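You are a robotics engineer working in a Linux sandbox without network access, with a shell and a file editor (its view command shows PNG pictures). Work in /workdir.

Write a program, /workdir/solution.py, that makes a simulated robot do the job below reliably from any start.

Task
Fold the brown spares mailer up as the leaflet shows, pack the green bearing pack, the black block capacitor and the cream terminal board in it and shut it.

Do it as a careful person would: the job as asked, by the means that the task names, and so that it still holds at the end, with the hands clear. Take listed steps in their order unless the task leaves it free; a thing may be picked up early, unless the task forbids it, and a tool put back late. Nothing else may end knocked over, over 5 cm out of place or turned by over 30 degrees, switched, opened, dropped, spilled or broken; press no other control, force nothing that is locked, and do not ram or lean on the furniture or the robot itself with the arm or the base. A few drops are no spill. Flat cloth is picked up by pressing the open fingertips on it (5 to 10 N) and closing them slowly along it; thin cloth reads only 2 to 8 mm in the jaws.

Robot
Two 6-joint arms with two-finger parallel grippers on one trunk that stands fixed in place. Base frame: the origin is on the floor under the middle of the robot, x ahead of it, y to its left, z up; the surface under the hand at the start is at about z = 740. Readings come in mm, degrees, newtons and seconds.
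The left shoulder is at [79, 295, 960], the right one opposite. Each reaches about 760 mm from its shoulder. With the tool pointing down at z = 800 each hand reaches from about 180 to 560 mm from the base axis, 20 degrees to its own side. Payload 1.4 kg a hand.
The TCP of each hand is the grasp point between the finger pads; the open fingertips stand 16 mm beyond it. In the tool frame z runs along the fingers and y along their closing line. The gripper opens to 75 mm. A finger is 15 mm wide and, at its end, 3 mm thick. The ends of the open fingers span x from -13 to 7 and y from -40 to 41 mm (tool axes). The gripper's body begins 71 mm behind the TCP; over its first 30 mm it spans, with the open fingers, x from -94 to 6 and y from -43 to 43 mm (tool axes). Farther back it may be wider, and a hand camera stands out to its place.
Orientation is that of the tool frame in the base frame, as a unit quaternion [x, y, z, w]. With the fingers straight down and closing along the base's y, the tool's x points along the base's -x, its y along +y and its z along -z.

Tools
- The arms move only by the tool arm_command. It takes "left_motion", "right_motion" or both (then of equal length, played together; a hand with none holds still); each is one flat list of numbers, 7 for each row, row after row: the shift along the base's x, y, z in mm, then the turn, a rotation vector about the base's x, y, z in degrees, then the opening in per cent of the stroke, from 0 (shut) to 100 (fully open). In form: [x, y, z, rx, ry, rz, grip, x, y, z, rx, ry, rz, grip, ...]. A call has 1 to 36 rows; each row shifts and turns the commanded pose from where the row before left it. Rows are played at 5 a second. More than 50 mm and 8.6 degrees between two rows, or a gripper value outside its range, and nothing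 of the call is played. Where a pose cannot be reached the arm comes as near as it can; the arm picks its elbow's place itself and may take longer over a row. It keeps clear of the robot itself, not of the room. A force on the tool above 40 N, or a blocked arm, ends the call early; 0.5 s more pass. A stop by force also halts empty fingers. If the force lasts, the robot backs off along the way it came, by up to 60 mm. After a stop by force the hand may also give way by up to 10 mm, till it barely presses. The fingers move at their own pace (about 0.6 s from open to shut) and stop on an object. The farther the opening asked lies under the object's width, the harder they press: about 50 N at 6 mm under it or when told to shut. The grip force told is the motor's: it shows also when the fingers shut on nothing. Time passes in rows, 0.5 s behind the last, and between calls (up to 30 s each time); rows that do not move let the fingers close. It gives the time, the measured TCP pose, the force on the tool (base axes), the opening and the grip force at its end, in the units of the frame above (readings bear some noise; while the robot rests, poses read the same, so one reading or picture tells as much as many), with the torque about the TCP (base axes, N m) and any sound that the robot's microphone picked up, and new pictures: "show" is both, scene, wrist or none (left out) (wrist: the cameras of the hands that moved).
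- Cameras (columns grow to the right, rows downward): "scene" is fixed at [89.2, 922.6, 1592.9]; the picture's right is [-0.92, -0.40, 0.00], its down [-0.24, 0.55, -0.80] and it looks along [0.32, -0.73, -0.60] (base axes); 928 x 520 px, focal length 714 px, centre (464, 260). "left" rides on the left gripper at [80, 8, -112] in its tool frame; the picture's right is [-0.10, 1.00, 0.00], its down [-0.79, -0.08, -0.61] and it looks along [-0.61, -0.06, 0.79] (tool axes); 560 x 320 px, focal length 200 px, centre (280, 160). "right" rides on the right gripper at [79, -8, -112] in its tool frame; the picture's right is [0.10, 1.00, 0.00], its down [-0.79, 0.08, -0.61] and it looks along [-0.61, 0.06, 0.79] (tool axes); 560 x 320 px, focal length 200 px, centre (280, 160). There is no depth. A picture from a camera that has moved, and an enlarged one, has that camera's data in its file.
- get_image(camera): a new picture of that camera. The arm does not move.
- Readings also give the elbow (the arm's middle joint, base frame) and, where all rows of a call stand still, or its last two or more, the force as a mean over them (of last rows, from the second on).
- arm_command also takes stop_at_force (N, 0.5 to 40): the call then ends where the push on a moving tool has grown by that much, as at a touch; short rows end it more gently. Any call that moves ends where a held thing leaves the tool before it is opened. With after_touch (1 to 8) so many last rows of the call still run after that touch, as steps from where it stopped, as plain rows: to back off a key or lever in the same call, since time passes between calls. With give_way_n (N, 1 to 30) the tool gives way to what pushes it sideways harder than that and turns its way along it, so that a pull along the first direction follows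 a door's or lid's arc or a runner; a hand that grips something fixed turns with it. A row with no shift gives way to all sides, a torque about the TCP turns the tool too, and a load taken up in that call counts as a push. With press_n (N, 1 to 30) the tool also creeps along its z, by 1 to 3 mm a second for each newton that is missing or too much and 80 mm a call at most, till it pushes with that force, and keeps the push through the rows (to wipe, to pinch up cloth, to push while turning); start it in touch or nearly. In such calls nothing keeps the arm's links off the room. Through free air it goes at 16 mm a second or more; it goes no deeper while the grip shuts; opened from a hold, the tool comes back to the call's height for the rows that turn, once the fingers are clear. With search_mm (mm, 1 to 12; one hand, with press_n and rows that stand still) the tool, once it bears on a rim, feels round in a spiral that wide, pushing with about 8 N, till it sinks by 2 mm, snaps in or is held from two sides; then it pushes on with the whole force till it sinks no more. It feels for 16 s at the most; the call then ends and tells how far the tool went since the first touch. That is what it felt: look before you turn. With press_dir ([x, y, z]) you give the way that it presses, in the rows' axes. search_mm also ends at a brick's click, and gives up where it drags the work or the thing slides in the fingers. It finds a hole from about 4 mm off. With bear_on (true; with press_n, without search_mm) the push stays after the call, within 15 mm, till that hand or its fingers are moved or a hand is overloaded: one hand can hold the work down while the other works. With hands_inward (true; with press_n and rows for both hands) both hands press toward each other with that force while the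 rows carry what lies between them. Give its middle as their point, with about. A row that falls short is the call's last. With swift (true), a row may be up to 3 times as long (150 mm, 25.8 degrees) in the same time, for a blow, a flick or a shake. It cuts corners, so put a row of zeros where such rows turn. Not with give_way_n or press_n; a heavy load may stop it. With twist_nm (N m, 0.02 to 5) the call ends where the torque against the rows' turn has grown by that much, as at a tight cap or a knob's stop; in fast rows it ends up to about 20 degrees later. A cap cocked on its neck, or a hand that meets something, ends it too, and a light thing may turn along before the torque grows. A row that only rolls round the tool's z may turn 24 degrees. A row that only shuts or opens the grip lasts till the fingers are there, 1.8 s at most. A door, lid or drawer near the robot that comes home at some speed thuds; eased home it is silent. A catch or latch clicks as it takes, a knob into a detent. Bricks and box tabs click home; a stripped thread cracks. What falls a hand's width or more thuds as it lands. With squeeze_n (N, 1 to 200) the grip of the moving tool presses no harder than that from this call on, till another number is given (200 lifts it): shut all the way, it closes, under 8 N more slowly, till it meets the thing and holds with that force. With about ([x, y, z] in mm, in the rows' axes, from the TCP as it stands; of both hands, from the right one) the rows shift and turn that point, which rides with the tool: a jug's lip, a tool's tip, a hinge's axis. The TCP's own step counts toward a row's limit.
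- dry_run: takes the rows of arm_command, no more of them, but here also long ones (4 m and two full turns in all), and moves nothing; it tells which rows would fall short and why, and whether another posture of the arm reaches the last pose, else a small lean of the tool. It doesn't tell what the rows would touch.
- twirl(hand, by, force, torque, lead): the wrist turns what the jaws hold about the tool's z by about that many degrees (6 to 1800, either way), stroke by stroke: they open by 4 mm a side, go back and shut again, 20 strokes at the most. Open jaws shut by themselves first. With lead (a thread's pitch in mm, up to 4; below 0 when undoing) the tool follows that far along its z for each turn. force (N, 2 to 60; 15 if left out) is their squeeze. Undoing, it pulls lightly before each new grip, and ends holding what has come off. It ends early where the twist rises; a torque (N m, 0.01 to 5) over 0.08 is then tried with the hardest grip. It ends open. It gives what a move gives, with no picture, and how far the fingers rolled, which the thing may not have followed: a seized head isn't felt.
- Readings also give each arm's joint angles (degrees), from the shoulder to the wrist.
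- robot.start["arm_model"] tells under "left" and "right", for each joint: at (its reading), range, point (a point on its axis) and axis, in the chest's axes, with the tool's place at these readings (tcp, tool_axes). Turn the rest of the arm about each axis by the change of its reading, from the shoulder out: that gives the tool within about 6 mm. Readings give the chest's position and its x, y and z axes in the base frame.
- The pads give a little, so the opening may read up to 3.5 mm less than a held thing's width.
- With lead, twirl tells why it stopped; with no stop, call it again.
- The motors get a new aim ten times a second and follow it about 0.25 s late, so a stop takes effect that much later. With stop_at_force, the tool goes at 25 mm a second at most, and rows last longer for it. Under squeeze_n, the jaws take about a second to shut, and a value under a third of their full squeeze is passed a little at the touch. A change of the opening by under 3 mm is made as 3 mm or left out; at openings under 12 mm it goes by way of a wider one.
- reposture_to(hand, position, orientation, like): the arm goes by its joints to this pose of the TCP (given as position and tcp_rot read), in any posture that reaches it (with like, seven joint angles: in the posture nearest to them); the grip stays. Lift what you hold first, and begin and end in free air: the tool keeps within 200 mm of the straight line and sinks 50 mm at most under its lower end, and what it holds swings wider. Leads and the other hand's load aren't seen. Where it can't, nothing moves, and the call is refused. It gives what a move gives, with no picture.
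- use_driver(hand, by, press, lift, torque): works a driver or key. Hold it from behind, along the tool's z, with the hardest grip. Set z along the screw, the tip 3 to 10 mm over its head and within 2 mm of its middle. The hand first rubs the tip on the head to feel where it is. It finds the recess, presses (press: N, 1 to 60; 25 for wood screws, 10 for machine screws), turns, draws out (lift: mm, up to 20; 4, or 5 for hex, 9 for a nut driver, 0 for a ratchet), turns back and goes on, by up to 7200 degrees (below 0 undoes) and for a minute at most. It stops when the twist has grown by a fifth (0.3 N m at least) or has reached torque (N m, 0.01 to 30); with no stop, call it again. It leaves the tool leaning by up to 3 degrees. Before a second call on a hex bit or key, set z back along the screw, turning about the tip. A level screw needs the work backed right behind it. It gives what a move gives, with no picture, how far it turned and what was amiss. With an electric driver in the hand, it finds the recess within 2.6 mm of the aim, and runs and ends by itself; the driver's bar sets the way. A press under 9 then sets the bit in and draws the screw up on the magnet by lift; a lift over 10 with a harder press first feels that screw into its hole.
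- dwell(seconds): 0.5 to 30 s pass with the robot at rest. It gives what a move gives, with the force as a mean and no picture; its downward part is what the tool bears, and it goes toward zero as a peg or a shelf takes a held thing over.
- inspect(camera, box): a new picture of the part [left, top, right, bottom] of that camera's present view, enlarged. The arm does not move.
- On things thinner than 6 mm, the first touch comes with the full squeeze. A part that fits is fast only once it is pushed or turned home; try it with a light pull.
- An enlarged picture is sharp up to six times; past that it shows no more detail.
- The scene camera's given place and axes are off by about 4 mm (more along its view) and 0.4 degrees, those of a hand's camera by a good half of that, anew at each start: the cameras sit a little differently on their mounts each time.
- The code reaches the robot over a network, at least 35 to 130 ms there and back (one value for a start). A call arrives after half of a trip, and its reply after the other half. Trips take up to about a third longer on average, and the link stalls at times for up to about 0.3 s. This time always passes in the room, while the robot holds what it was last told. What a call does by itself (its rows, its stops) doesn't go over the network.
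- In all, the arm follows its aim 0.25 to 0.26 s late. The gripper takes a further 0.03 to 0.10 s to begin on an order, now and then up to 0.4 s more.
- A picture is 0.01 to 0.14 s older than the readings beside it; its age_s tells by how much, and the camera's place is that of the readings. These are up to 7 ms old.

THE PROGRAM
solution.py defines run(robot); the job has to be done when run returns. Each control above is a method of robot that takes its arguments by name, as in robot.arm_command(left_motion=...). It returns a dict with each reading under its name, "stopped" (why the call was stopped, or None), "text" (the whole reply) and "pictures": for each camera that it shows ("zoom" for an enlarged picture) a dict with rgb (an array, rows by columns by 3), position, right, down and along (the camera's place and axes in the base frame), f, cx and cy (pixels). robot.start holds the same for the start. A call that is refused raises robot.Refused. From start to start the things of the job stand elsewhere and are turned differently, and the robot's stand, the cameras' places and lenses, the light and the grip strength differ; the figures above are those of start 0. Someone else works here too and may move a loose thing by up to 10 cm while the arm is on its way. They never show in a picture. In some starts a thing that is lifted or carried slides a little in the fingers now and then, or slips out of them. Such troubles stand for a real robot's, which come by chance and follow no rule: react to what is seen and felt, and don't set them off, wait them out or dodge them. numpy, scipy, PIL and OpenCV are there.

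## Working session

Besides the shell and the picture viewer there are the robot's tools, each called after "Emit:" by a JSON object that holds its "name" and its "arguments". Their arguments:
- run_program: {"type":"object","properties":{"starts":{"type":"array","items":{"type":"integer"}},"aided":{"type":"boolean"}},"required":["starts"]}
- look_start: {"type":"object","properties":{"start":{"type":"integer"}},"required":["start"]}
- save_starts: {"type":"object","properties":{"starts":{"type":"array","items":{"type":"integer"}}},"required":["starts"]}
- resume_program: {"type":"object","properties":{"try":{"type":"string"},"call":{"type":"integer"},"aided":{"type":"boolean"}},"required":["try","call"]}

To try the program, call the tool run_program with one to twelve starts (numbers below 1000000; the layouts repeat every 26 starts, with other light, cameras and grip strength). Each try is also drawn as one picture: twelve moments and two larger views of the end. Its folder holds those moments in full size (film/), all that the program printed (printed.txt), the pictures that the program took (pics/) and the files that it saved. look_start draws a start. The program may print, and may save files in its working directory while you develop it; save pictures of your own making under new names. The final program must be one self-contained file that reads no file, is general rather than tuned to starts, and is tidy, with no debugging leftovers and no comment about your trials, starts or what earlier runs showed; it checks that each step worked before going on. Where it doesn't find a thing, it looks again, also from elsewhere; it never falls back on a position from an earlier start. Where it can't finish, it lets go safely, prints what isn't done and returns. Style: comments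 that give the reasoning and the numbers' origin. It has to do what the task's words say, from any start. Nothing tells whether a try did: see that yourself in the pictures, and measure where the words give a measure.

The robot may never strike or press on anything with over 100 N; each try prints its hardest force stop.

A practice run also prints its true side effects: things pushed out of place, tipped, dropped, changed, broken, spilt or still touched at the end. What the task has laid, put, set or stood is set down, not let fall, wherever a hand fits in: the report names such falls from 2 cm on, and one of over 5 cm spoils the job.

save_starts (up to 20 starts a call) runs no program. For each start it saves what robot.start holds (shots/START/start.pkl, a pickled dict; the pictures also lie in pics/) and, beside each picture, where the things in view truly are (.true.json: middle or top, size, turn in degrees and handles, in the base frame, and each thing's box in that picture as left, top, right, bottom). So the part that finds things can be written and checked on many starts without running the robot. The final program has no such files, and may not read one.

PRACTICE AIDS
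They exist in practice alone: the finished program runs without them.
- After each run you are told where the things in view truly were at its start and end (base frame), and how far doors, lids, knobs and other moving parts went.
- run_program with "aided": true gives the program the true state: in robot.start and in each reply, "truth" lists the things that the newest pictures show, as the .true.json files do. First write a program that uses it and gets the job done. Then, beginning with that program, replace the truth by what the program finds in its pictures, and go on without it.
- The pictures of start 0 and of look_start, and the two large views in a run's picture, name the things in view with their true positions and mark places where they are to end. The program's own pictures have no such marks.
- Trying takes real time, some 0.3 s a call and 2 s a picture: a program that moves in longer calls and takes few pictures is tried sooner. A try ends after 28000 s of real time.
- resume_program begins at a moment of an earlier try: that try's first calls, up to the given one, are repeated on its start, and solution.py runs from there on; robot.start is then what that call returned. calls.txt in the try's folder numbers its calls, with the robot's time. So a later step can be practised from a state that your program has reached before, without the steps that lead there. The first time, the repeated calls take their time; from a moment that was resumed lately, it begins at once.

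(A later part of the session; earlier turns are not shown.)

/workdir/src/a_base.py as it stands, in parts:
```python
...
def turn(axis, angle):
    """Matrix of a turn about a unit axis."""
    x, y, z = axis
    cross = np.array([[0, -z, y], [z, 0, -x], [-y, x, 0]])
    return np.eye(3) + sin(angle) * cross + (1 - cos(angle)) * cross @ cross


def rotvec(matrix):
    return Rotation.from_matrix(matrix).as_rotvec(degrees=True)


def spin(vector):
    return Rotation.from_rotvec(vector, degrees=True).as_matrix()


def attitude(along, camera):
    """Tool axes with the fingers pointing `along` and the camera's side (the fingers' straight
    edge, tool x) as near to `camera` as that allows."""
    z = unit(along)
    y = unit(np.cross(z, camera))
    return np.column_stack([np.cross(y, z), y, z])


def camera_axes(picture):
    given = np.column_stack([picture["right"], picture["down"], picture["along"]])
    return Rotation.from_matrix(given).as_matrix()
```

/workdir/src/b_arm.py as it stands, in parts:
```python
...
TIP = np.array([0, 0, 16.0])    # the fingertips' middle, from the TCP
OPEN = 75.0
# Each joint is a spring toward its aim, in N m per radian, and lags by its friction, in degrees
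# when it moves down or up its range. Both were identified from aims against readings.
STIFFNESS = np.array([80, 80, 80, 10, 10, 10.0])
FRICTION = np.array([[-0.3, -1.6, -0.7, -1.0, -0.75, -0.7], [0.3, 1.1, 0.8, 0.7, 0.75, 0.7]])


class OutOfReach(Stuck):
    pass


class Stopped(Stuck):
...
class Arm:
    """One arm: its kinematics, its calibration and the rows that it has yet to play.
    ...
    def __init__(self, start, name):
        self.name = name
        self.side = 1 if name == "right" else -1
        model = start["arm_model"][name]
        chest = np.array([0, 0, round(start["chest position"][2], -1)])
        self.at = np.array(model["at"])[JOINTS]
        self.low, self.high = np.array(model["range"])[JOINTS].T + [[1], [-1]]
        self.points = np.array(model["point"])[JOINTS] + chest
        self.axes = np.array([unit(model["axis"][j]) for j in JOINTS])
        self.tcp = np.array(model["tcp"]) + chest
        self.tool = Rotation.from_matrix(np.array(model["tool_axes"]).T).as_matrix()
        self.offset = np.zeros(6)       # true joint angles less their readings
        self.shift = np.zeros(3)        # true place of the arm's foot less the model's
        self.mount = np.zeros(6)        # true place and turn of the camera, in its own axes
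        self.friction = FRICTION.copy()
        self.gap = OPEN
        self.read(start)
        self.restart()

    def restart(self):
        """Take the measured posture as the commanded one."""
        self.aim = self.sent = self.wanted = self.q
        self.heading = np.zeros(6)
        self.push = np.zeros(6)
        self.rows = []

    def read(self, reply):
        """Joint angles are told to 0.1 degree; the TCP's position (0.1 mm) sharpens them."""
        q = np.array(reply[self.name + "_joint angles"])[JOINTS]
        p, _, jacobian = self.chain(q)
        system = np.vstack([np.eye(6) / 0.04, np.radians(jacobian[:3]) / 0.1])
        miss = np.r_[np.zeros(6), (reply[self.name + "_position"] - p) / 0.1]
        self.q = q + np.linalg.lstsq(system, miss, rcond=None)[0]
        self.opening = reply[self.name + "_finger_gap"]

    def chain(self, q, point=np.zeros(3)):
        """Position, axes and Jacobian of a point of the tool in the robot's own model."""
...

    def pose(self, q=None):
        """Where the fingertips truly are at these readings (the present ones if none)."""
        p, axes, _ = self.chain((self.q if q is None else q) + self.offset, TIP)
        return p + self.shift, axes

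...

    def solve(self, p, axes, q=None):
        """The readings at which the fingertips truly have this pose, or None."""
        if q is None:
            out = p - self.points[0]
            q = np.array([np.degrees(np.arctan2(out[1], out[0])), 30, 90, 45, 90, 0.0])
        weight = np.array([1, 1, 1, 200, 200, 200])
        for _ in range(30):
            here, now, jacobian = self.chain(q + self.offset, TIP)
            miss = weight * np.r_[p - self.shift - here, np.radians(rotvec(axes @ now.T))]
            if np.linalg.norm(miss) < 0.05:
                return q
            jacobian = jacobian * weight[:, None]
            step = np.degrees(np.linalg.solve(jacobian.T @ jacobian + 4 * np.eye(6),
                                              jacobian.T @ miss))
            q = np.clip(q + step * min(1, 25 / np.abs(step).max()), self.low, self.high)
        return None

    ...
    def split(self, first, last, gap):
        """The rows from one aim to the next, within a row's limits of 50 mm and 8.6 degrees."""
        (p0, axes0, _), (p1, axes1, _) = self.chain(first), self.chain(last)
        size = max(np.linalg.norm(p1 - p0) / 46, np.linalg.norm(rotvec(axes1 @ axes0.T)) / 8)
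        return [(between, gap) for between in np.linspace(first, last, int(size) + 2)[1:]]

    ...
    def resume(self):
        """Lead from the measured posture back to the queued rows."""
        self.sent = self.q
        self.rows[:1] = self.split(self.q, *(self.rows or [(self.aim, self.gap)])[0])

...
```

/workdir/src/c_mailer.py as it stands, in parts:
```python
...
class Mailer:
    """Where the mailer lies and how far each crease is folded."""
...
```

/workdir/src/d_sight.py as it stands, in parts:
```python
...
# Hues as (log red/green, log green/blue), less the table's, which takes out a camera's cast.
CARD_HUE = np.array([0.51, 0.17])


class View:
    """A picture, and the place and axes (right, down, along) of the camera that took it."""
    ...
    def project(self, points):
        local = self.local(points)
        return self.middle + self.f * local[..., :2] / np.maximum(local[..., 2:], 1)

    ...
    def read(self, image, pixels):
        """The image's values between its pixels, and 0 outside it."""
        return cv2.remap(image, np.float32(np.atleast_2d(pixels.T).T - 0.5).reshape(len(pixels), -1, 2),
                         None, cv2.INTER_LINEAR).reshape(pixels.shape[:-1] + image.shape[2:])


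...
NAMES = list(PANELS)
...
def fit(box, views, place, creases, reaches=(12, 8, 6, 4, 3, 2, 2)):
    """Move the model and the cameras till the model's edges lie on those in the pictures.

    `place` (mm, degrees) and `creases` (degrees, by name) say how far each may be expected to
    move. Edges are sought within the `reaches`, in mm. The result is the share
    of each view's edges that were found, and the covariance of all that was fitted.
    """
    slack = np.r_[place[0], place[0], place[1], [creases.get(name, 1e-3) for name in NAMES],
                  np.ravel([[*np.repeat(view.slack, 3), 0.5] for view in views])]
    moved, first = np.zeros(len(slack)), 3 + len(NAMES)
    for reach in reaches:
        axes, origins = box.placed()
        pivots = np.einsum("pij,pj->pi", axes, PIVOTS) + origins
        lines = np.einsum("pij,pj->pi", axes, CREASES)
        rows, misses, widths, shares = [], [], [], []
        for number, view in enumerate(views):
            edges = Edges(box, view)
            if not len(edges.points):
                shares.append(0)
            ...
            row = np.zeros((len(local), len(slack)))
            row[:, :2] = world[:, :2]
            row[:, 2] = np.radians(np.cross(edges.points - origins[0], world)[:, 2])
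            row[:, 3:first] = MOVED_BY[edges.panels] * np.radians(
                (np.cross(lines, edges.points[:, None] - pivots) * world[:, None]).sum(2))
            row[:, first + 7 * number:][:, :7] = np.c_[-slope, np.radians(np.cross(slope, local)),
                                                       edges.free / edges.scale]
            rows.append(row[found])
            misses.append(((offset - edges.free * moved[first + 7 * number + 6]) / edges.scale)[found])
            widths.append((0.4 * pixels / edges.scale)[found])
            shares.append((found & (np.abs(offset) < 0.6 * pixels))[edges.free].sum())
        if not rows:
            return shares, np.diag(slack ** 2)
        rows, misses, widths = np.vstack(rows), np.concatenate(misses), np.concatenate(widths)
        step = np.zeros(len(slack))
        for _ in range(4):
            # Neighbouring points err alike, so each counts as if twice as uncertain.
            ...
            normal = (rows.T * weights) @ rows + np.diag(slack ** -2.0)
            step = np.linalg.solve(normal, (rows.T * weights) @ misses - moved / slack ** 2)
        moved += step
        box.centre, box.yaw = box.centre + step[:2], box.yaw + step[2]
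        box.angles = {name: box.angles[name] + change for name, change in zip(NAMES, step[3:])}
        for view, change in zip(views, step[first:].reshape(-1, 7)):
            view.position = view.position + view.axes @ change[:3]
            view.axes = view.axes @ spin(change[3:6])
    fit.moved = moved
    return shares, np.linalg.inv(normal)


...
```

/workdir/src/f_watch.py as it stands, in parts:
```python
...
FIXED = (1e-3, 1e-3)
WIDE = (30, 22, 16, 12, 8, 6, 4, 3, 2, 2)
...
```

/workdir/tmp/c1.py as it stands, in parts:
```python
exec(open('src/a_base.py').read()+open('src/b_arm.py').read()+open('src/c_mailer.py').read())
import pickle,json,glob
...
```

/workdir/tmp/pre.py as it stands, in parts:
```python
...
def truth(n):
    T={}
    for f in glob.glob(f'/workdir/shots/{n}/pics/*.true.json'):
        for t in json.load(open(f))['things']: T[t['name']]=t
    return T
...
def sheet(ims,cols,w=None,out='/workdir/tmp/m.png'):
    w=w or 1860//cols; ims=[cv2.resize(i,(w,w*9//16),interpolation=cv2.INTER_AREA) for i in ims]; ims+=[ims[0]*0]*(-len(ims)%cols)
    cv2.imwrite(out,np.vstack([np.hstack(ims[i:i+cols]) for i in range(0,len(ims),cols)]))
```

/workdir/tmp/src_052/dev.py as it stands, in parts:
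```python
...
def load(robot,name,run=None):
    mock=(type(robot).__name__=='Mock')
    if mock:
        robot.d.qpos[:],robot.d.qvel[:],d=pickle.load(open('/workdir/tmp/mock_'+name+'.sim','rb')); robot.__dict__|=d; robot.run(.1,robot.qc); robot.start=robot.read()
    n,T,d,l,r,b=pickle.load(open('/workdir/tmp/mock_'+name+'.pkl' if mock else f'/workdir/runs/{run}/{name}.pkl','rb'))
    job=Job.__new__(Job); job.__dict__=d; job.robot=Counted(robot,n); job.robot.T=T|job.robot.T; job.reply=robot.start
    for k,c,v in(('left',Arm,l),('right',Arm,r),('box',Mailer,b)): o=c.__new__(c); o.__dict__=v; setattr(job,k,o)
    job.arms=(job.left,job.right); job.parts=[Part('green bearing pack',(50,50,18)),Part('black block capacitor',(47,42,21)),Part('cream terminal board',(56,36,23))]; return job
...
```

```bash
cd /workdir; sed -n 340,670p src/m_job.py
```

```text
            arm.to(middle, axes, gap if shut is None else shut, speed=70, push=np.r_[force, moment])

        def straddle(p, tilt, x, force, **more):
            """The outer finger touches the plane x: with its tip, or with its face on the wall's top corner."""
            span = f.axes.T @ (f.at(x, y, 60) - p)
            jaws(p, tilt, span[0] / cos(tilt) if tilt > 0 else span[0] * cos(tilt) - span[2] * sin(tilt), force, **more)

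        return f, y, ray, tilted, contact, jaws, straddle

    def raise_side(self, arm, first):
        f, y, ray, tilted, contact, jaws, straddle = self.side_tools(arm)
        self.slip_under(arm, f.at(220, y, 0), f.at(195, y, 0), tilted(55), 1.5)
        for outer, inner, gap in ((10, 20, 0), (20, 22, 0), (30, 24, 20), (40, 26, 45), (52, 28, 68), (66, 30, 70), (78, 34, 70)):
            jaws(contact(outer, inner), 56, gap, (1 + outer / 100) * ray(outer + inner / 2 + 90))
        for outer, inner, x, z, inward, down in ((90, 36, 108, 34, 2.4, 1.5), (91, 52, 102, 32, 2, 2.5), (91, 70, 97, 31, 1.1, 3.3), (90, 86, 94, 30, 0.5, 3.8)):
            p = contact(outer, inner)
            span = p - f.at(x, y, z)
            gap = np.linalg.norm(span)
            jaws(p, np.degrees(np.arcsin(span[2] / gap)), gap, inward * ray(180) - down * Z)
        self.meet()
        holder = self.other(arm)
        holder.to().back(95)
        if first:
            self.prop(holder, 1)
        else:
            self.rest(holder)
        self.look('propped'); save(self, 'prop' + arm.name)

    def close_side(self, arm, first):
        f, y, ray, tilted, contact, jaws, straddle = self.side_tools(arm)
        for inner, tilt, x in ((102, 22, 93), (118, 10, 92), (132, 0, 91), (145, -7, 91), (157, -12, 90.5)):
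            straddle(contact(89, inner), tilt, x, -4.5 * Z)
        self.probe(arm, 'rolled', [arm.name])
        for x, z, tilt in ((69, 24, -10), (74, 26, -6), (80, 28, 0)):
            straddle(f.at(x, y, z), tilt, 90, -4 * Z, shut=0)
        arm.wait(3)
        self.play(squeeze_n=22)
        print('opening', arm.opening)
        self.probe(arm, 'pinched', [arm.name])
        clicks = 0
        for z, tilt in ((26.5, -7), (25, -14), (23, -21)):
            straddle(f.at(80, y, z), tilt, 90, -9 * Z, shut=0, couple=400)
            self.play()
            clicks += self.reply['text'].count('click')
            print('opening', arm.opening, 'clicks', clicks)
            self.probe(arm, f'down {tilt}', [arm.name])
            if clicks >= 2:
                break
        here = arm.pose()[0]
        arm.to(here, tilted(0), push=-2 * Z)
        if first:
            self.unprop(self.other(arm), 1)
        self.probe(arm, 'unpropped', [arm.name])
        arm.wait(2, 50).to().back(70)
        self.play(squeeze_n=200)

    def prise_side(self, arm, least=20, top=36):
        self.prise(arm, (INNER, -10), X, INNER_END - INNER, least, top, squeeze=14, force=16)
        self.look('prised')

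    def sides(self):
        self.hold_inside(self.left)
        self.ears(self.right)
        self.prise_side(self.right)
        self.release(self.right)
        self.look('ears'); save(self, 'ears1')
        self.sides2()

    def sides2(self):
        self.hold_inside(self.right)
        self.ears(self.left)
        self.prise_side(self.left)
        self.prop(self.left, -1)
        self.unprop(self.left, -1)
        self.look('square'); save(self, 'square')
        self.side(self.left)

    def side(self, arm, first=True):
        self.raise_side(arm, first)
        self.side2(arm, first)

    def side2(self, arm, first):
        self.close_side(arm, first)
        self.lift(arm, 130)
        for hand in self.arms:
            self.rest(hand)
        self.look('side')

    # ---- packing

    def grip(self, centre, floor, bearing, lean):
        """The pose that has a part's middle between the pads and the fingertips 5 mm over what it
        lies on. The hand leans toward its camera's side, which has this bearing."""
        camera = turn(Z, bearing) @ X
        axes = attitude(-camera * sin(lean) - Z * cos(lean), camera)
        pad = axes @ [-5, 0, -8]
        return np.array([*(centre - pad[:2]), floor + 5 + lowest(axes)]), axes

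    def grips(self, arm, part, quarters, leans):
        """The reachable grips of a part as (bearing, lean), the least strained one first."""
        found = []
        for lean in leans:
            for quarter in quarters:
                bearing = part.yaw + 90 * quarter
                p, axes = self.grip(part.centre, part.floor, bearing, lean)
                if arm.reaches(p, axes) and arm.reaches(p + 45 * Z, axes):
                    found.append((lean + abs(arm.solve(p, axes)[5]) / 10, bearing, lean))
        return [grip[1:] for grip in sorted(found)]

    def pick(self, arm, part, bearing, lean):
        p, axes = self.grip(part.centre, part.floor, bearing, lean)
        width = part.size[int(abs(sin(bearing - part.yaw)) < 0.7)]
        arm.swing(p + 45 * Z, axes, OPEN).to(p + 25 * Z)
        self.settle(arm, 2)
        arm.to(p, speed=60)
        self.settle(arm, 2.5, 1)
        arm.wait(4, 0).to(by=32 * Z, speed=80)
        self.play()
        print('picked', part.name, arm.opening, width, 'lean', lean)
        return width

    def set_down(self, arm, p, axes, width, slide=0):
        """Lower the held part till it bears on what is under it, slide it along and let go."""
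        arm.to(p + 7 * Z, axes, speed=70)
        self.settle(arm, 2, 2)
        arm.to(p - Z, speed=30).to(push=-2 * Z)
        if np.any(slide):
            arm.to(by=slide, push=1.2 * unit(slide) - Z, speed=25)
        arm.wait(1).to().wait(2, width + 9)

    def shift_part(self, arm, part, centre, bearing):
        """Lay a part at another place, turned so that the hand's camera side has this bearing."""
        grips = self.grips(arm, part, range(4), range(10, 56, 5))
        if not grips:
            raise Stuck(f"the {part.name} is out of reach")
        width = self.pick(arm, part, *grips[0])
        p, axes = self.grip(centre, TABLE, bearing, grips[0][1])
        here = arm.pose(arm.wanted)[0]
        arm.to(np.array([here[0], p[1], here[2]]), axes).to(p + 32 * Z)
        self.set_down(arm, p, axes, width)
        arm.to(by=45 * Z)
        self.look('shifted')

    def pack_part(self, arm, part, x, slide):
        f = self.box.frame(arm)
        outward = self.box.yaw + (0 if arm.side > 0 else 180)
        quarters = range(4) if part.size[0] == part.size[1] else (1, 3)
        if not self.grips(arm, part, quarters, [20]):
            self.shift_part(arm, part, f.at(200, 10, 0)[:2], outward + 45 * arm.side * -1)
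        width = self.pick(arm, part, *self.grips(arm, part, quarters, [20])[0])
        p, axes = self.grip(f.at(x, -3, 0)[:2], TABLE + CARD, outward, 20)
        here = f.axes.T @ (arm.pose(arm.wanted)[0] - f.origin)
        arm.to(f.at(max(here[0], 200), here[1], here[2])).swing(f.at(190, -12, here[2]), axes)
        arm.to(f.at(150, -12, 82)).to(p + f.way(0, -5, 72))
        self.settle(arm, 3, 2)
        self.probe(arm, 'over', [arm.name, 'scene'])
        self.set_down(arm, p, axes, width, f.way(slide, 0, 0))
        self.probe(arm, 'down', [arm.name, 'scene'])
        arm.to(by=f.way(0, -3, 75), speed=80)
        self.rest(arm)
        self.look('packed')

    def pack(self):
        bearing, capacitor, board = self.parts
        self.pack_part(self.left, bearing, -3, 0)
        self.pack_part(self.left, capacitor, 50, -8)
        self.pack_part(self.right, board, 54, -8)

    # ---- the lid

    def lid_tools(self, arm):
        f = self.box.frame(arm)

        def ray(angle):
            """Along a panel of the lid that is turned so far from upright toward the front."""
            return f.way(0, -sin(angle), cos(angle))

        def on_lid(x, height, lid):
            return f.at(x, WALL + 1, LID - WALL + CARD / 2) + height * ray(lid)

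        return f, ray, on_lid

    def clasp(self, holder):
        f = self.box.frame(holder)
        p, axes = f.at(85, -28, 46), f.aim((0, sin(40), -cos(40)), -Y)
        holder.swing(p + 65 * Z, axes, 36).to(p + 25 * Z)
        self.settle(holder, 2)
        holder.to(p, speed=60).wait(3, 6).to(push=-7 * Z)

    def unclasp(self, holder):
        holder.to().wait(2, 36).to(by=65 * Z)

    def pinch_wing(self, arm, top):
        f, ray, on_lid = self.lid_tools(arm)
        lid, wing = self.box.angles['lid'], self.box.angles[SIDES[arm.side] + 'lid wing']
        up, front = ray(lid), ray(lid + 90)
        axes = attitude(f.way(-cos(15), 0, 0) - up * sin(15) - front * sin(10), -up)
        across = axes[:, 1] * np.sign(axes[:, 1] @ front)

        def jaws(x, ahead, gap, push=(0, 0, 0), speed=80):
            """`ahead` is how far the front finger's pad is in front of the lid."""
            arm.to(on_lid(x, 56, lid) + ahead * front - gap / 2 * across, axes, gap, push, speed)

        def behind(angle):
            ahead = 37 * sin(angle) - 3 * cos(angle) + np.interp(angle, [0, 20, 60, 100], [0, 10, 8, 0])
            return (WING + 37 * cos(angle) + 2 * sin(angle), ahead,
                    max(30, ahead + np.interp(angle, [70, 120], [20, 8])))

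        x, ahead, gap = (113, -16, 30) if wing < 40 else behind(wing - 25)
        arm.swing(on_lid(155, 70, lid) + (ahead - 10) * front - gap / 2 * across, axes, gap)
        jaws(x, ahead, gap)
        self.settle(arm, 3)
        for angle in range(0 if wing < 40 else 80, 121, 20):
            jaws(*behind(angle), min(2.8, max(0, angle - wing) / 10) * (f.way(-sin(angle), 0, 0) + max(0, cos(angle)) * front))
        ahead = 48.8 * sin(top) - 5
        jaws(42, 30, 39, f.way(-2, 0, 0))
        jaws(26, 27, 37, f.way(-2, 0, 0))
        jaws(26, ahead, ahead + 11)
        arm.wait(2)
        self.probe(arm, 'wing pinched', [arm.name])
        print('opening', arm.opening)
        self.take(self.robot.dwell(seconds=6))
        jaws(27, 40, 54)
        jaws(36, 58, OPEN)
        jaws(130, 68, OPEN, speed=150)
        self.probe(arm, 'wing', [arm.name])
        self.look()

    def fold_wing(self, arm):
        holder = self.other(arm)
        self.clasp(holder)
        self.probe(holder, 'clasped', [holder.name])
        top = 156
        for _ in range(3):
            self.pinch_wing(arm, top)
            short = 93 - self.box.angles[SIDES[arm.side] + 'lid wing']
            if short < 3:
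                break
            top = min(170, top + short / 0.57)
        self.unclasp(holder)
        self.lift(arm, 160)
        for hand in self.arms:
            self.rest(hand)
        self.look()

    def crease_tuck(self, arm):
        f, ray, on_lid = self.lid_tools(arm)
        lid = self.box.angles['lid']

        def pose(lid, pitch, gap, depth=8):
            axes = attitude(-ray(pitch) * cos(20) - f.way(sin(20), 0, 0), f.way(1, 0, 0))
            return on_lid(15, TUCK - LID, lid) + depth * ray(pitch) + (gap - CARD) / 2 * ray(pitch - 90), axes

        arm.swing(*pose(lid, lid + 38, 60, 75), 60).to(*pose(lid, lid + 38, 60, 25))
        self.settle(arm, 2.5)
        arm.to(*pose(lid, lid + 38, 60), speed=60)
        self.probe(arm, 'straddled', [arm.name, 'scene'])
        for gap in (45, 33, 22, 12, 3):
            arm.to(*pose(lid, lid + 38, gap), gap)
        arm.wait(2, 0)
        self.probe(arm, 'tuck pinched', [arm.name, 'scene'])
        for part in np.linspace(0, 1, 6)[1:]:
            arm.to(*pose(lid + part * (-14 - lid), lid + 38 + part * (40 - lid), CARD), push=np.r_[-4 * Z, 170 * np.cross(ray(0), ray(90))])
        self.probe(arm, 'tuck folded', [arm.name, 'scene'])
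        self.take(self.robot.dwell(seconds=6))
        arm.to(*pose(-12, 60, CARD), push=-4 * Z).to(*pose(-9, 46, CARD), push=-3 * Z).to().wait(2, 30).back(70)
        self.look('tuck')

    def flaps(self):
        self.fold_wing(self.right)
        self.fold_wing(self.left); save(self, 'wings')
        self.tuck()

    def tuck(self):
        self.look()
        self.crease_tuck(self.left)
        self.rest(self.left)
        self.look('flaps'); save(self, 'flaps')

    def shut_lid(self, arm):
        f, ray, on_lid = self.lid_tools(arm)
        lid0, tuck0 = self.box.angles['lid'], self.box.angles['tuck']
        lead = np.zeros(3)

        def on_tuck(lid, tuck, radius=43, clear=0):
            return (on_lid(8, TUCK - LID, lid) + radius * ray(lid + tuck)
                    + (CARD / 2 + clear) * ray(lid + tuck - 90))

        def on_back(lid):
            return on_lid(8, TUCK - LID - 43, lid) + CARD / 2 * ray(lid - 90)

        def pose(front, pitch, gap=50):
            """The hand whose front fingertip's inner edge is at this point."""
            axes = attitude(ray(180 + pitch) * cos(22) - f.way(sin(22), 0, 0), f.way(1, 0, 0))
            return front + gap / 2 * ray(pitch - 90) - 5 * axes[:, 0], axes, gap

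        def follow(p, axes, gap, push, tries):
            for _ in range(tries):
                arm.to(p + lead, axes, gap, push, speed=50)
                self.play()
                miss = f.way(*(f.axes.T @ (p - arm.pose()[0]) * [0, 1, 1]))
                print('        miss', f.axes.T @ miss, 'lead', f.axes.T @ lead)
                lead[:] = np.clip(lead + 0.7 * miss, -14, 14)
                if np.linalg.norm(miss) < 2:
                    break

        arm.swing(*pose(on_tuck(lid0, tuck0, 40, 32), 22)).to(*pose(on_tuck(lid0, tuck0, 40, 10), 22))
        self.settle(arm, 2)
        for lid, tuck, pitch, normal, along in ((lid0, tuck0, 22, 0, 0), (lid0 + 12, tuck0 + 2, 20, 0.7, 0), (lid0 + 22, tuck0 + 9, 18, 1.5, 0),
                                 (lid0 + 29, tuck0 + 21, 16, 2.4, 0), (25, 89, 14, 3.1, 0.3), (28, 101, 10, 3.6, 0.9), (31, 113, 4, 3.9, 1.5)):
            front = on_tuck(lid, tuck, *((40, 1.5) if tuck < 80 else (43, 0)))
            follow(*pose(front, pitch), normal * ray(lid + tuck + 90) + along * ray(lid + tuck), 3 if tuck > 110 else 1)
            if self.more and tuck > 70: self.probe(arm, f'{lid:.0f} {tuck:.0f}', [arm.name])
        for lid in (36, 45, 53, 60, 65):
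            follow(*pose(on_tuck(lid, 113), lid - 33.5), -2.6 * Z + 0.8 * ray(-90), 2)
            if self.more: self.probe(arm, f'{lid:.0f}', [arm.name])
        for lid, pitch, gap in ((70, 24, 52), (75, 14, 62), (82, 4, 72), (91, 0, 72)):
            p, axes, gap = pose(on_back(lid) - gap * ray(pitch - 90), pitch, gap)
            arm.to(p + lead, axes, gap, push=np.r_[-5 * Z, np.cross(gap / 2 * ray(pitch - 90), -5 * Z)], speed=40)
            if self.more: self.probe(arm, f'{lid:.0f}', [arm.name])
        arm.to(push=-9 * Z)
        self.probe(arm, 'shut', [arm.name, 'scene'])
        self.take(self.robot.dwell(seconds=8))
        arm.to().to(by=60 * Z, speed=60)
        self.rest(arm)
        self.look('released')
        self.take(self.robot.dwell(seconds=10))
        self.look('later')
```

```bash
cd /workdir; cat tmp/k3.py; echo ------; cat tmp/k2.py | head -70; echo -----; cat t/a.py; echo ----; cat tmp/pre.py; ls runs | tail -8
```

```text
__name__='x'; src=open('/workdir/tmp/k2.py').read()
for com in ([-35,0,-95],[-45,0,-125],[-45,0,-60]):
    exec(src.replace("g=grav(a,s['q'])",f"g=-a.chain(s['q'],np.array({com},float))[2][2]/100"))
    print(com); run({'brot':.7,'mount':np.array([2.3,2.3,4.5,.25,.25,.25])},{'dir':.2,'sag':1},com[2]==-95)
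------
exec(open('/workdir/tmp/pre.py').read())
K=pickle.load(open('tmp/K.pkl','rb'))
def fk(a,q,link=None):
    axes,origin=np.eye(3),np.zeros(3); P=[];L=[]
    for j,(pivot,axis,angle) in enumerate(zip(a.points,a.axes,q-a.at)):
        P.append(axes@pivot+origin); L.append(axes@axis); axes=axes@turn(axis,angle); origin=P[-1]-axes@pivot
        if link is not None: link.append(axes)
    return axes@(a.tcp+a.tool@TIP)+origin,axes@a.tool,np.array(P),np.array(L)
def grav(a,q):
    p,R,P,A=fk(a,q); com=[(P[0]+P[1])/2,(P[1]+P[2])/2,(P[2]+P[3])/2,(P[3]+P[4])/2,(P[4]+P[5])/2,p+R@[-35,0,-111]]; m=[.1,1.3,1.1,.45,.4,.7]
    return np.array([sum(A[j]@np.cross(com[i]-P[j],[0,0,-9.81e-3*m[i]]) for i in range(j,6)) for j in range(6)])
OBS={}
for key,(S,d) in K.items():
    a=Arm.__new__(Arm); a.__dict__=d; O=[]
    for s in S:
        pos,C=a.camera(s['pic'],s['q']); tip,ax=a.pose(s['q']); lk=[]; fk(a,s['q']+a.offset,lk); J=a.chain(s['q']+a.offset,TIP)[2]
        Jt=np.vstack([np.radians(J[:3]),J[3:]]); T=np.eye(6); T[:3,3:]=np.radians(np.cross(np.eye(3),pos-tip)).T; B=np.kron(np.eye(2),C.T)@T
        g=grav(a,s['q'])
        cols=dict(off=Jt,shift=np.eye(6)[:,:3],sag=Jt*g,dir=Jt*s['way'],gb=Jt*np.tanh(g/.05),scale=Jt*(s['q']-[15,25,100,30,80,0])/57,
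                  brot=np.vstack([np.radians(np.cross(np.eye(3),tip-a.points[0]-a.shift)).T,np.eye(3)]),tool=np.vstack([ax,0*ax]),**{f'l{j+1}':np.vstack([lk[j],0*ax]) for j in range(5)})
        O.append(dict(y=np.r_[C.T@(s['p']-pos),rotvec(C.T@s['C'])],B=B,cols=cols,cov=s['cov']+(B@Jt)@(B@Jt).T*.05**2+np.diag(np.repeat([.2,.02],3)**2),use=not s['touch'] and s['n']>=90,touch=s['touch'],hold=s['hold'],z=tip[2]-lowest(ax)-TABLE-CARD+.7,n=s['n']))
    OBS[key]=(O,dict(off=a.offset,shift=a.shift,mount=a.mount))
N=dict(off=6,shift=3,sag=6,dir=6,gb=6,scale=6,brot=3,tool=3,l1=3,l2=3,l3=3,l4=3,l5=3,mount=6)
def run(own,shared={},show=False):
    own=dict(off=3,shift=15,mount=np.repeat([2.5,.3],3))|own; idx={}; n=0; sig=[]; mean=[]
    for key,terms in [(None,shared)]+[(k,own) for k in OBS]:
        for t,s in terms.items(): idx[key,t]=slice(n,n+N[t]); n+=N[t]; sig+=list(np.ones(N[t])*s); mean+=list(-OBS[key][1].get(t,np.zeros(N[t])) if key else np.zeros(N[t]))
    def design(key,o):
        tip=np.zeros((6,n)); cam=np.zeros((6,n))
        for (k,t),sl in idx.items():
            if k in(None,key):
                if t=='mount': cam[:,sl]=np.eye(6)
                else: tip[:,sl]=o['cols'][t]
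        return tip,cam+o['B']@tip
    A=[np.diag(1/np.array(sig))]; y=[np.array(mean)/sig]
    for key,(O,_) in OBS.items():
        for o in O:
            if o['use']: W=np.linalg.cholesky(np.linalg.inv(o['cov'])).T; A.append(W@design(key,o)[1]); y.append(W@o['y'])
    A=np.vstack(A); y=np.concatenate(y); x=np.linalg.lstsq(A,y,rcond=None)[0]; chi=((A@x-y)**2).sum(); ev=chi+np.linalg.slogdet(A.T@A)[1]+2*np.log(sig).sum()
    z=np.array([o['z']+(design(key,o)[0]@x)[2] for key,(O,_) in OBS.items() for o in O if o['touch']])
    E=np.array([np.linalg.solve(o['B'],o['y']-design(key,o)[1]@x) for key,(O,_) in OBS.items() for o in O if o['use']])
    print({k:v for k,v in own.items() if k not in('off','shift','mount')},shared,'chi %.0f/%d evid %.0f'%(chi,len(y)-n,ev),'tip rms',np.sqrt((E**2).mean(0)),'touch %.2f+-%.2f'%(z.mean(),z.std()))
    if show:
        print('   z',z)
        for t in shared: print('   ',t,x[idx[None,t]])
        for key in OBS: print('   ',key,*[f'{t}{x[idx[key,t]]+OBS[key][1].get(t,0)}' for t in own])
if __name__=='__main__':
    run({},show=True)
    for t,s in(('sag',.3),('dir',.2),('gb',.5),('scale',1),('brot',.7),('tool',3),('l1',3),('l2',3),('l3',3),('l4',3),('l5',3)): run({t:s}); run({},{t:s})
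-----
def run(robot):
    job=Job(Counted(robot)); job.calibrate(); t=job.robot.T['brown spares mailer']
    print('box',job.box.centre,job.box.yaw,'true',t['centre'],t['yaw'])
    D=dict(start=robot.start,log=job.log,cal={a.name:(a.offset,a.shift,a.mount) for a in job.arms},box=(job.box.centre,job.box.yaw))
    D['zoom']={c:robot.inspect(camera=c,box=b)['pictures']['zoom'] for c,b in(('left',[130,0,430,190]),('right',[130,0,430,190]),('scene',[250,120,700,440]))}
    D['scene']=robot.get_image(camera='scene')['pictures']['scene']; D['T']=job.robot.T; D['hold']=[]
    for p,al,c in (((330,-330,900),(0,0,-1),(-1,-.3,0)),((420,-150,830),(.3,.6,-1),(-1,0,0)),((380,-120,830),(.5,.2,-1),(0,-1,0))):
        for a in job.arms: m=np.array([1,a.side,1]); a.swing(p*m,attitude(al*m,c*m)).wait(2)
        job.play(show='wrist'); D['hold'].append(job.reply)
    for a in job.arms: job.rest(a)
    f=Frame(job.box.centre,job.box.yaw)
    for a in job.arms:
        for al,c in(((.3,.3,-1),(-1,-.5,0)),((.45,.7,-1),(0,-1,0))):
            m=np.array([1,a.side,1]); ax=attitude(al*m,c*m); p=f.at(0,0,CARD)+lowest(ax)*Z
            if not(a.reaches(p,ax) and a.reaches(p+60*Z,ax)): continue
            a.swing(p+60*Z,ax,0).to(p+8*Z); job.settle(a,2); a.to(p-2*Z,speed=30).to(push=-4*Z).wait(2); job.play(show='wrist'); D['hold'].append(job.reply)
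            print('touch',a.name,a.pose()[0]-p); a.to().to(p+70*Z)
        job.rest(a); job.play()
    pickle.dump(D,open('D.pkl','wb'))
----
import glob,pickle,json,time,sys,copy,os
exec(''.join(open(f).read() for f in sorted(glob.glob('/workdir/src/[a-z]_*.py'))))
np.set_printoptions(precision=2,suppress=True,linewidth=220)
def truth(n):
    T={}
    for f in glob.glob(f'/workdir/shots/{n}/pics/*.true.json'):
        for t in json.load(open(f))['things']: T[t['name']]=t
    return T
def draw(box,view,reach=2,k=1):
    im=cv2.resize(np.uint8(255*(np.clip(view.rgb[...,::-1],0,255)/255)**.8),None,fx=k,fy=k); e=Edges(box,view)
    if len(e.points):
        px=max(1.5,reach*np.median(e.scale)); o,f=e.matches(px)
        for p,ok,fr in zip(e.pixels,f&(abs(o)<.6*px),e.free): cv2.circle(im,tuple(int(v) for v in p*k),1,((0,255,0) if fr else (255,255,0)) if ok else ((0,0,255) if fr else (255,0,255)),-1)
    return im
def sheet(ims,cols,w=None,out='/workdir/tmp/m.png'):
    w=w or 1860//cols; ims=[cv2.resize(i,(w,w*9//16),interpolation=cv2.INTER_AREA) for i in ims]; ims+=[ims[0]*0]*(-len(ims)%cols)
    cv2.imwrite(out,np.vstack([np.hstack(ims[i:i+cols]) for i in range(0,len(ims),cols)]))
049_start18
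050_start18
051_start18
052_start18
053_start0
053_start18
053_start3
053_start6
```

```bash
cd /workdir; cat > tmp/v1.py <<'E'
exec(open('/workdir/tmp/pre.py').read())
ims=[]
for n in (0,3,8,11,15,22):
    s=pickle.load(open(f'shots/{n}/start.pkl','rb')); ims.append(s['pictures']['scene']['rgb'][...,::-1])
sheet(ims,2)
print({k:(v['centre'],v.get('size'),v.get('yaw')) for k,v in truth(3).items() if 'now' not in v})
E
python3 tmp/v1.py
```

```text
Traceback (most recent call last):
  File "/workdir/tmp/v1.py", line 6, in <module>
    print({k:(v['centre'],v.get('size'),v.get('yaw')) for k,v in truth(3).items() if 'now' not in v})
              ~^^^^^^^^^^
KeyError: 'centre'
```

View /workdir/tmp/m.png

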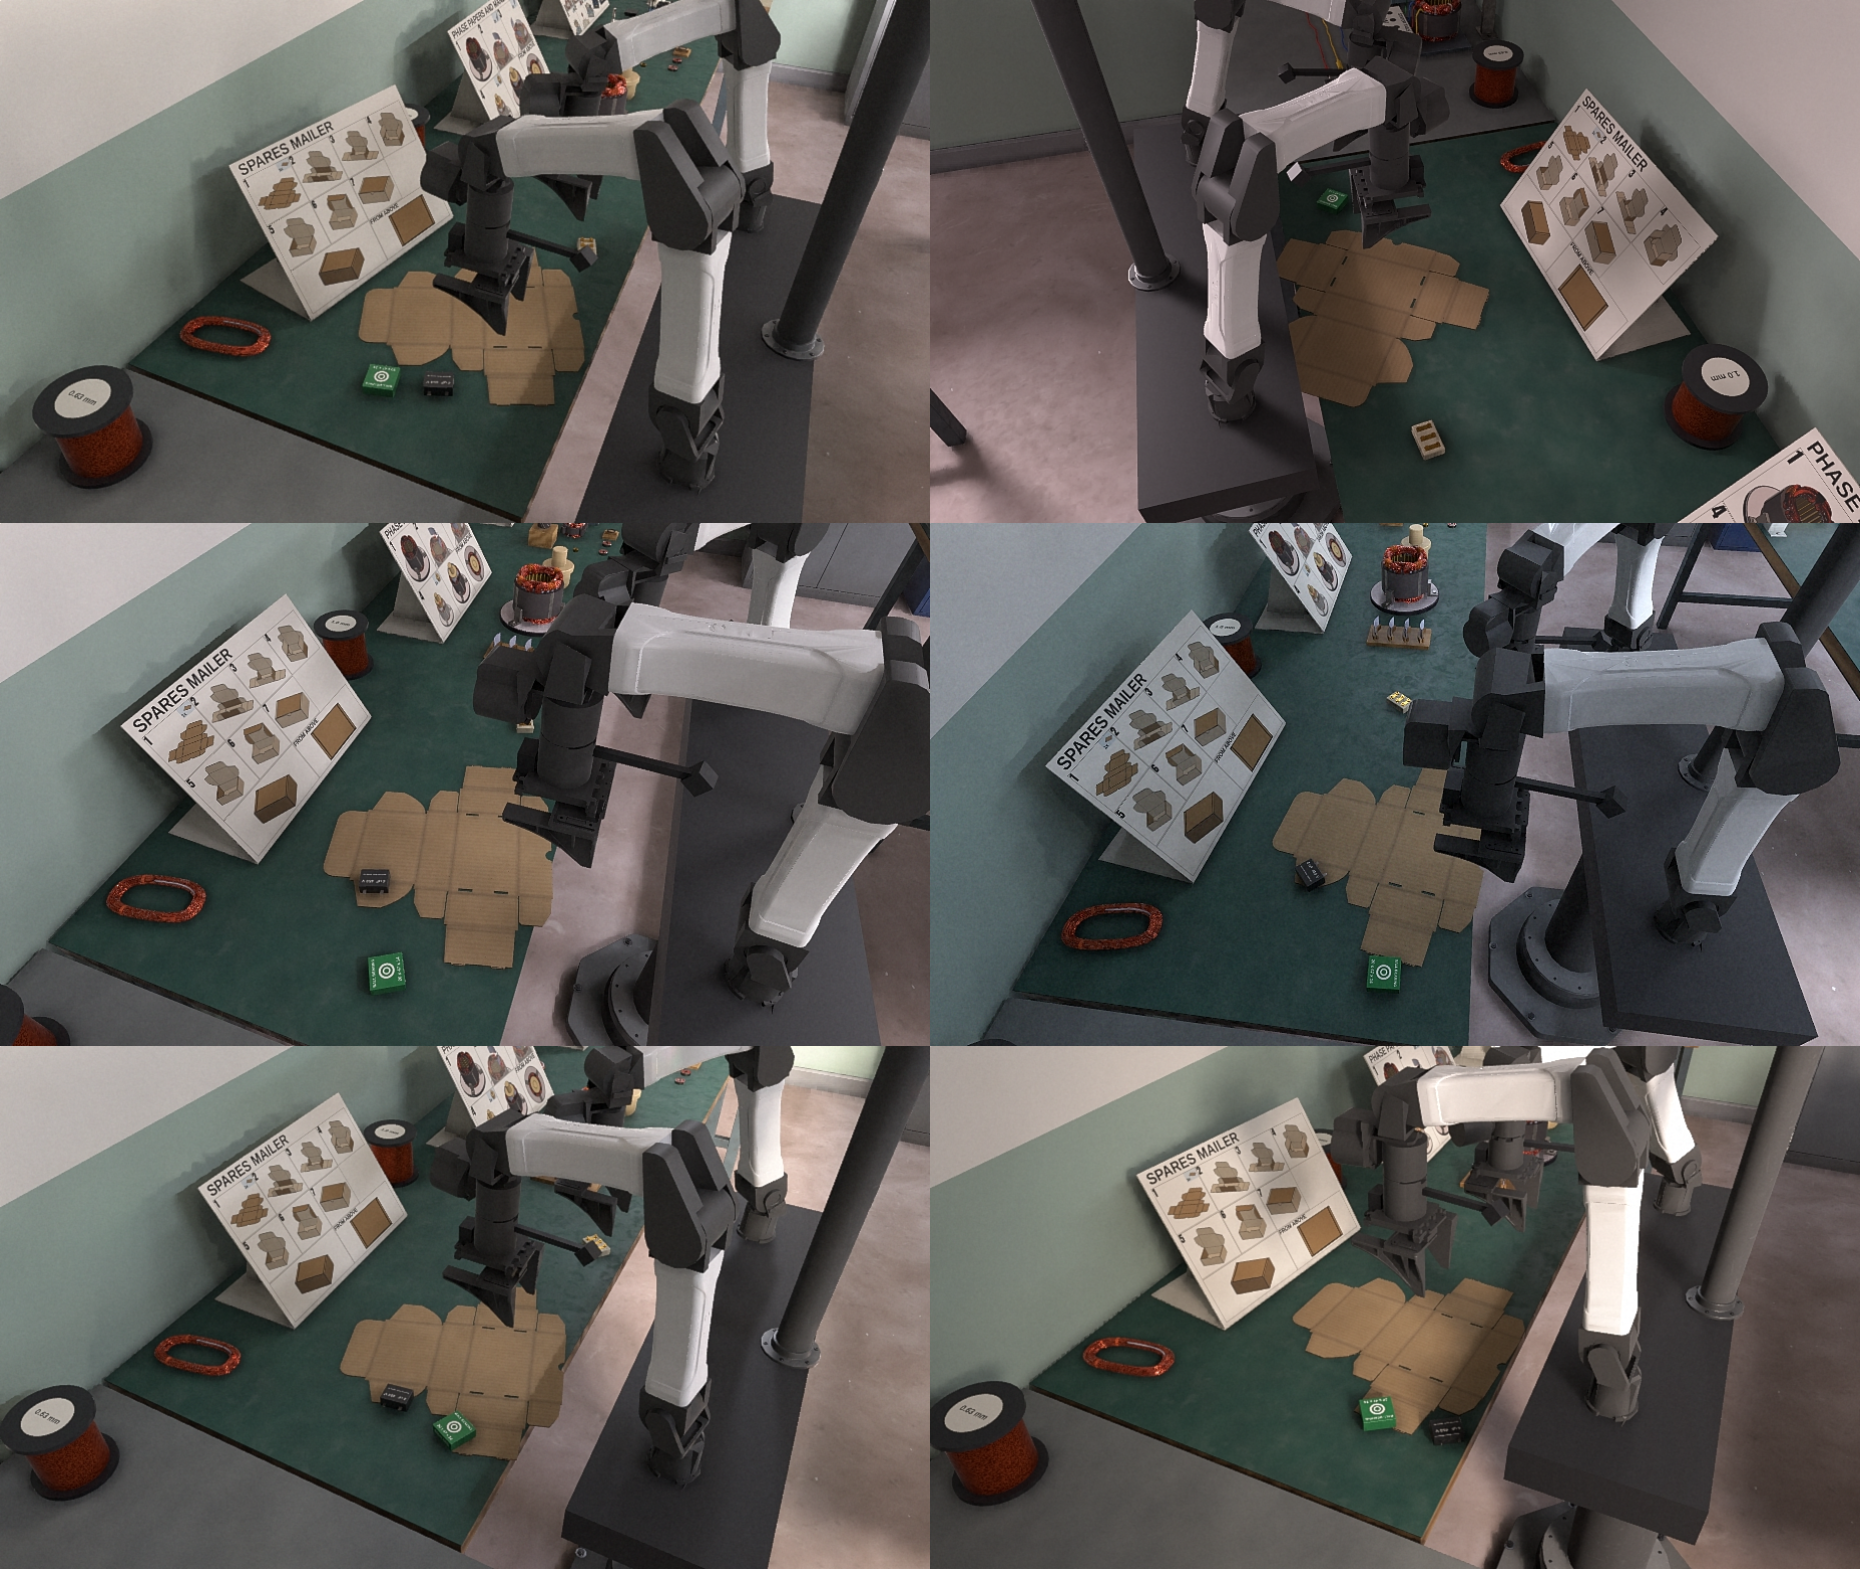

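```bash
cd /workdir; python3 - <<'E'
import re
s=open('src/b_arm.py').read()
s=s.replace('''# when it moves down or up its range. Both were identified from aims against readings.
STIFFNESS = np.array([80, 80, 80, 10, 10, 10.0])
FRICTION = np.array([[-0.3, -1.6, -0.7, -1.0, -0.75, -0.7], [0.3, 1.1, 0.8, 0.7, 0.75, 0.7]])
''','''# when it moves down or up its range. Both were identified from aims against readings.
STIFFNESS = np.array([80, 80, 80, 10, 10, 10.0])
FRICTION = np.array([[-0.45, -1.65, -0.75, -1.1, -0.8, -0.8], [0.45, 1.15, 0.85, 0.8, 0.8, 0.8]])
# What the motors' readings don't show, identified with the hand cameras: a link trails its motor by
# the gear's play, and sags by so many degrees for each 100 mm of lever that the hand's weight has.
PLAY = np.array([0.15, 0.05, 0.04, 0.09, 0.08, 0.07])
SAG = np.array([0, 0.12, 0.13, 0.39, 0.70, 0.27])
HAND_MIDDLE = np.array([-35, 0, -95.0])
''')
s=s.replace('''        self.mount = np.zeros(6)        # true place and turn of the camera, in its own axes
        self.friction = FRICTION.copy()
        self.gap = OPEN
''','''        self.tilt = np.zeros(2)         # true turn of the foot about x and y
        self.mount = np.zeros(6)        # true place and turn of the camera, in its own axes
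        self.friction = FRICTION.copy()
        self.gap, self.heading = OPEN, np.zeros(6)
''')
s=s.replace('''        self.aim = self.sent = self.wanted = self.q
        self.heading = np.zeros(6)
''','''        self.aim, self.sent, self.wanted = self.told, self.told, self.q
        self.heading = np.zeros(6)
''')
s=s.replace('''        self.q = q + np.linalg.lstsq(system, miss, rcond=None)[0]
''','''        self.told = q + np.linalg.lstsq(system, miss, rcond=None)[0]
        self.q = self.told - PLAY * self.heading
''')
a=s.index('    def pose(self, q=None):'); b=s.index('    def solve(')
s=s[:a]+'''    def true_chain(self, q):
        """The fingertips' position, axes and Jacobian with all the arm's errors allowed for."""
        lever = -self.chain(q, HAND_MIDDLE)[2][2]
        p, axes, jacobian = self.chain(q + self.offset + SAG * lever / 100, TIP)
        foot, tilt = self.points[0], turn(X, self.tilt[0]) @ turn(Y, self.tilt[1])
        return foot + self.shift + tilt @ (p - foot), tilt @ axes, jacobian

    def pose(self, q=None):
        """Where the fingertips truly are in this posture (the present one if none)."""
        return self.true_chain(self.q if q is None else q)[:2]

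    def mounting(self, picture):
        """The given place and axes of this hand's camera, from the fingertips in the tool's axes."""
        p, axes, _ = self.chain(self.told, TIP)
        return axes.T @ (picture["position"] - p), axes.T @ camera_axes(picture)

    def camera(self, mounting, q=None):
        """The true place and axes of this hand's camera."""
        p, axes = self.pose(q)
        return (p + axes @ (mounting[0] + mounting[1] @ self.mount[:3]),
                axes @ mounting[1] @ spin(self.mount[3:]))

'''+s[b:]
s=s.replace('''            here, now, jacobian = self.chain(q + self.offset, TIP)
            miss = weight * np.r_[p - self.shift - here, np.radians(rotvec(axes @ now.T))]''','''            here, now, jacobian = self.true_chain(q)
            miss = weight * np.r_[p - here, np.radians(rotvec(axes @ now.T))]''')
s=s.replace('''        self.sent = self.q
        self.rows[:1] = self.split(self.q, *''','''        self.sent = self.told
        self.rows[:1] = self.split(self.told, *''')
open('src/b_arm.py','w').write(s)
E
cat > tmp/tm.py <<'E'
exec(open('/workdir/tmp/pre.py').read())
s=pickle.load(open('shots/3/start.pkl','rb')); a=Arm(s,'right')
t=time.time()
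for i in range(1000): a.chain(a.q,TIP)
print(time.time()-t); t=time.time()
for i in range(100): a.solve(np.array([400,-100,760.]),attitude([.2,.3,-1],[-1,0,0]))
print(time.time()-t); t=time.time()
for i in range(100): a.solve(np.array([800,-100,760.]),attitude([.2,.3,-1],[-1,0,0]))
print(time.time()-t)
print(a.points,a.axes,a.at,a.low,a.high,a.tcp,a.tool)
T=truth(3)
for k,v in T.items():
    if 'now' not in v: print(k,{x:y for x,y in v.items() if x not in('name','box')})
E
OMP_NUM_THREADS=1 python3 tmp/tm.py
```

```text
0.23762726783752441
0.3278336524963379
2.4362707138061523
[[  60.  -300.   919.1]
 [  77.4 -290.1  960. ]
 [ 131.8 -259.1 1216.5]
 [ 348.1 -135.9 1257.1]
 [ 382.4 -116.4 1183.1]
 [ 347.8 -135.6 1147.8]] [[ 0.    0.    1.  ]
 [-0.49  0.87  0.  ]
 [-0.49  0.87  0.  ]
 [-0.49  0.87  0.  ]
 [-0.87 -0.49  0.  ]
 [-0.01  0.01 -1.  ]] [29.67 13.73 80.75 85.59 89.36 28.95] [-147.  -87.    3.  -87.    3. -117.] [172. 117. 174.  87. 177. 117.] [ 303.  -135.  1017.1] [[-1.   -0.01 -0.01]
 [-0.01  1.    0.01]
 [ 0.01  0.01 -1.  ]]
brown spares mailer {'centre': [348.0, -19.0, 742.0], 'size': [176.0, 113.0, 3.0], 'yaw': 146.0, 'tilt': 0, 'foot_top_z': [740.0, 743.0]}
green bearing pack {'centre': [305.0, 221.0, 749.0], 'size': [50.0, 50.0, 18.0], 'yaw': 139.0, 'tilt': 0, 'foot_top_z': [740.0, 758.0]}
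brown spares mailer inside {'top': [346.0, -22.0, 743.0], 'size': [132.0, 86.0], 'yaw': 146.0}
black block capacitor {'centre': [423.0, 243.0, 750.0], 'size': [47.0, 42.0, 21.0], 'yaw': -169.0, 'tilt': 0, 'foot_top_z': [740.0, 761.0]}
cream terminal board {'centre': [347.0, -373.0, 751.0], 'size': [56.0, 36.0, 23.0], 'yaw': -84.0, 'tilt': 0, 'foot_top_z': [740.0, 763.0]}
```

```bash
cd /workdir; python3 - <<'E'
s=open('src/b_arm.py').read()
a=s.index('    def mounting(self'); b=s.index('    def solve(')
s=s[:a]+'''    def camera(self, q=None):
        """The true place and axes of this hand's camera."""
        (p, axes), (place, lens) = self.pose(q), self.lens
        return p + axes @ (place + lens @ self.mount[:3]), axes @ lens @ spin(self.mount[3:])

'''+s[b:]
s=s.replace('''        self.read(start)
        self.restart()
''','''        self.read(start)
        self.restart()
        (p, axes, _), picture = self.chain(self.told, TIP), start["pictures"][name]
        self.lens = axes.T @ (picture["position"] - p), axes.T @ camera_axes(picture)
''')
open('src/b_arm.py','w').write(s)
s=open('src/d_sight.py').read()
s=s.replace('''    moved, first = np.zeros(len(slack)), 3 + len(NAMES)
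''','''    moved, first = np.zeros(len(slack)), 3 + len(NAMES)
''')
s=s.replace('''            misses.append(((offset - edges.free * moved[first + 7 * number + 6]) / edges.scale)[found])''','''            bias = EDGE_BIAS + moved[first + 7 * number + 6]
            misses.append(((offset - edges.free * bias) / edges.scale)[found])''')
s=s.replace("[*np.repeat(view.slack, 3), 0.5]","[*np.repeat(view.slack, 3), 0.3]")
s=s.replace('''CARD_HUE = np.array([0.51, 0.17])
''','''CARD_HUE = np.array([0.51, 0.17])
EDGE_BIAS = 0.35    # pixels by which bright card seems to stand out over the dark table
''')
s=s.replace("    fit.moved = moved\n","")
open('src/d_sight.py','w').write(s)
E
cat > tmp/h1.py <<'E'
exec(open('/workdir/tmp/pre.py').read())
SZ={'green bearing pack':0,'black block capacitor':1,'cream terminal board':2}
H={k:[] for k in SZ}; crops=[]
for n in range(26):
    s=pickle.load(open(f'shots/{n}/start.pkl','rb')); T=truth(n); m=T['brown spares mailer']; box=Mailer(m['centre'][:2],m['yaw'])
    for cam in('scene','left','right'):
        pic=s['pictures'][cam]; v=View(pic,pic['position'],camera_axes(pic),(6,.5) if cam=='scene' else (30,5))
        (k,),_=fit(box,[v],FIXED,{},WIDE)
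        if k<100: continue
        for name in SZ:
            t=T.get(name)
            if not t: continue
            g=np.array([(x,y,.5) for x in np.linspace(-.42,.42,12) for y in np.linspace(-.42,.42,12)])*t['size']@turn(Z,t['yaw']).T+t['centre']
            px=v.project(g)
            if (np.abs(px-v.size/2)>v.size/2-3).any(): continue
            tl=np.median(v.light[v.table>.9]); cl=np.median(v.light[v.card>.9])
            H[name].append((n,cam,v.read(v.hue,px),v.read(v.light,px)/tl,cl/tl))
            if cam!='scene' and n<14:
                c=px.mean(0); crops.append((SZ[name],cv2.resize(cv2.getRectSubPix(pic['rgb'][...,::-1].copy(),(90,90),tuple(map(float,c))),(180,180))))
pickle.dump(H,open('tmp/H.pkl','wb'))
for name,L in H.items():
    print(name,len(L))
    for cam in ('scene','hand'):
        A=np.array([[*np.median(h,0),*np.percentile(l,[15,50,85]),c] for n,cm,h,l,c in L if (cm=='scene')==(cam=='scene')])
        print('  ',cam,len(A),'\n',np.percentile(A,[10,50,90],axis=0))
rows=[np.hstack(([c for k,c in crops if k==i]+[crops[0][1]*0]*10)[:10]) for i in range(3)]
cv2.imwrite('tmp/m.png',np.vstack(rows))
E
OMP_NUM_THREADS=1 timeout 500 python3 tmp/h1.py
```

```text
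green bearing pack 74
   scene 26 
 [[-0.19 -0.06  0.66  0.84  1.24  1.66]
 [-0.1   0.2   1.19  1.43  2.19  1.77]
 [ 0.34  0.25  1.31  1.63  2.59  1.87]]
   hand 48 
 [[-0.17 -0.08  0.86  1.1   1.2   1.52]
 [-0.11  0.19  1.17  1.48  2.24  1.71]
 [ 0.29  0.24  1.39  1.73  2.55  1.83]]
black block capacitor 75
   scene 26 
 [[ 0.3  -0.1   0.47  0.61  0.9   1.66]
 [ 0.32 -0.08  0.75  0.89  1.24  1.77]
 [ 0.35 -0.07  0.83  0.99  1.39  1.87]]
   hand 49 
 [[ 0.27 -0.1   0.59  0.76  0.98  1.55]
 [ 0.3  -0.08  0.8   0.95  1.2   1.71]
 [ 0.33 -0.06  1.02  1.15  1.32  1.83]]
cream terminal board 65
   scene 26 
 [[ 0.33 -0.07  0.58  0.72  0.92  1.66]
 [ 0.41  0.13  1.14  1.79  2.28  1.77]
 [ 0.44  0.22  1.43  2.3   2.72  1.87]]
   hand 39 
 [[ 0.33 -0.08  1.05  1.33  1.35  1.49]
 [ 0.41  0.14  1.21  1.63  2.12  1.7 ]
 [ 0.42  0.17  1.48  2.02  2.51  1.82]]
```

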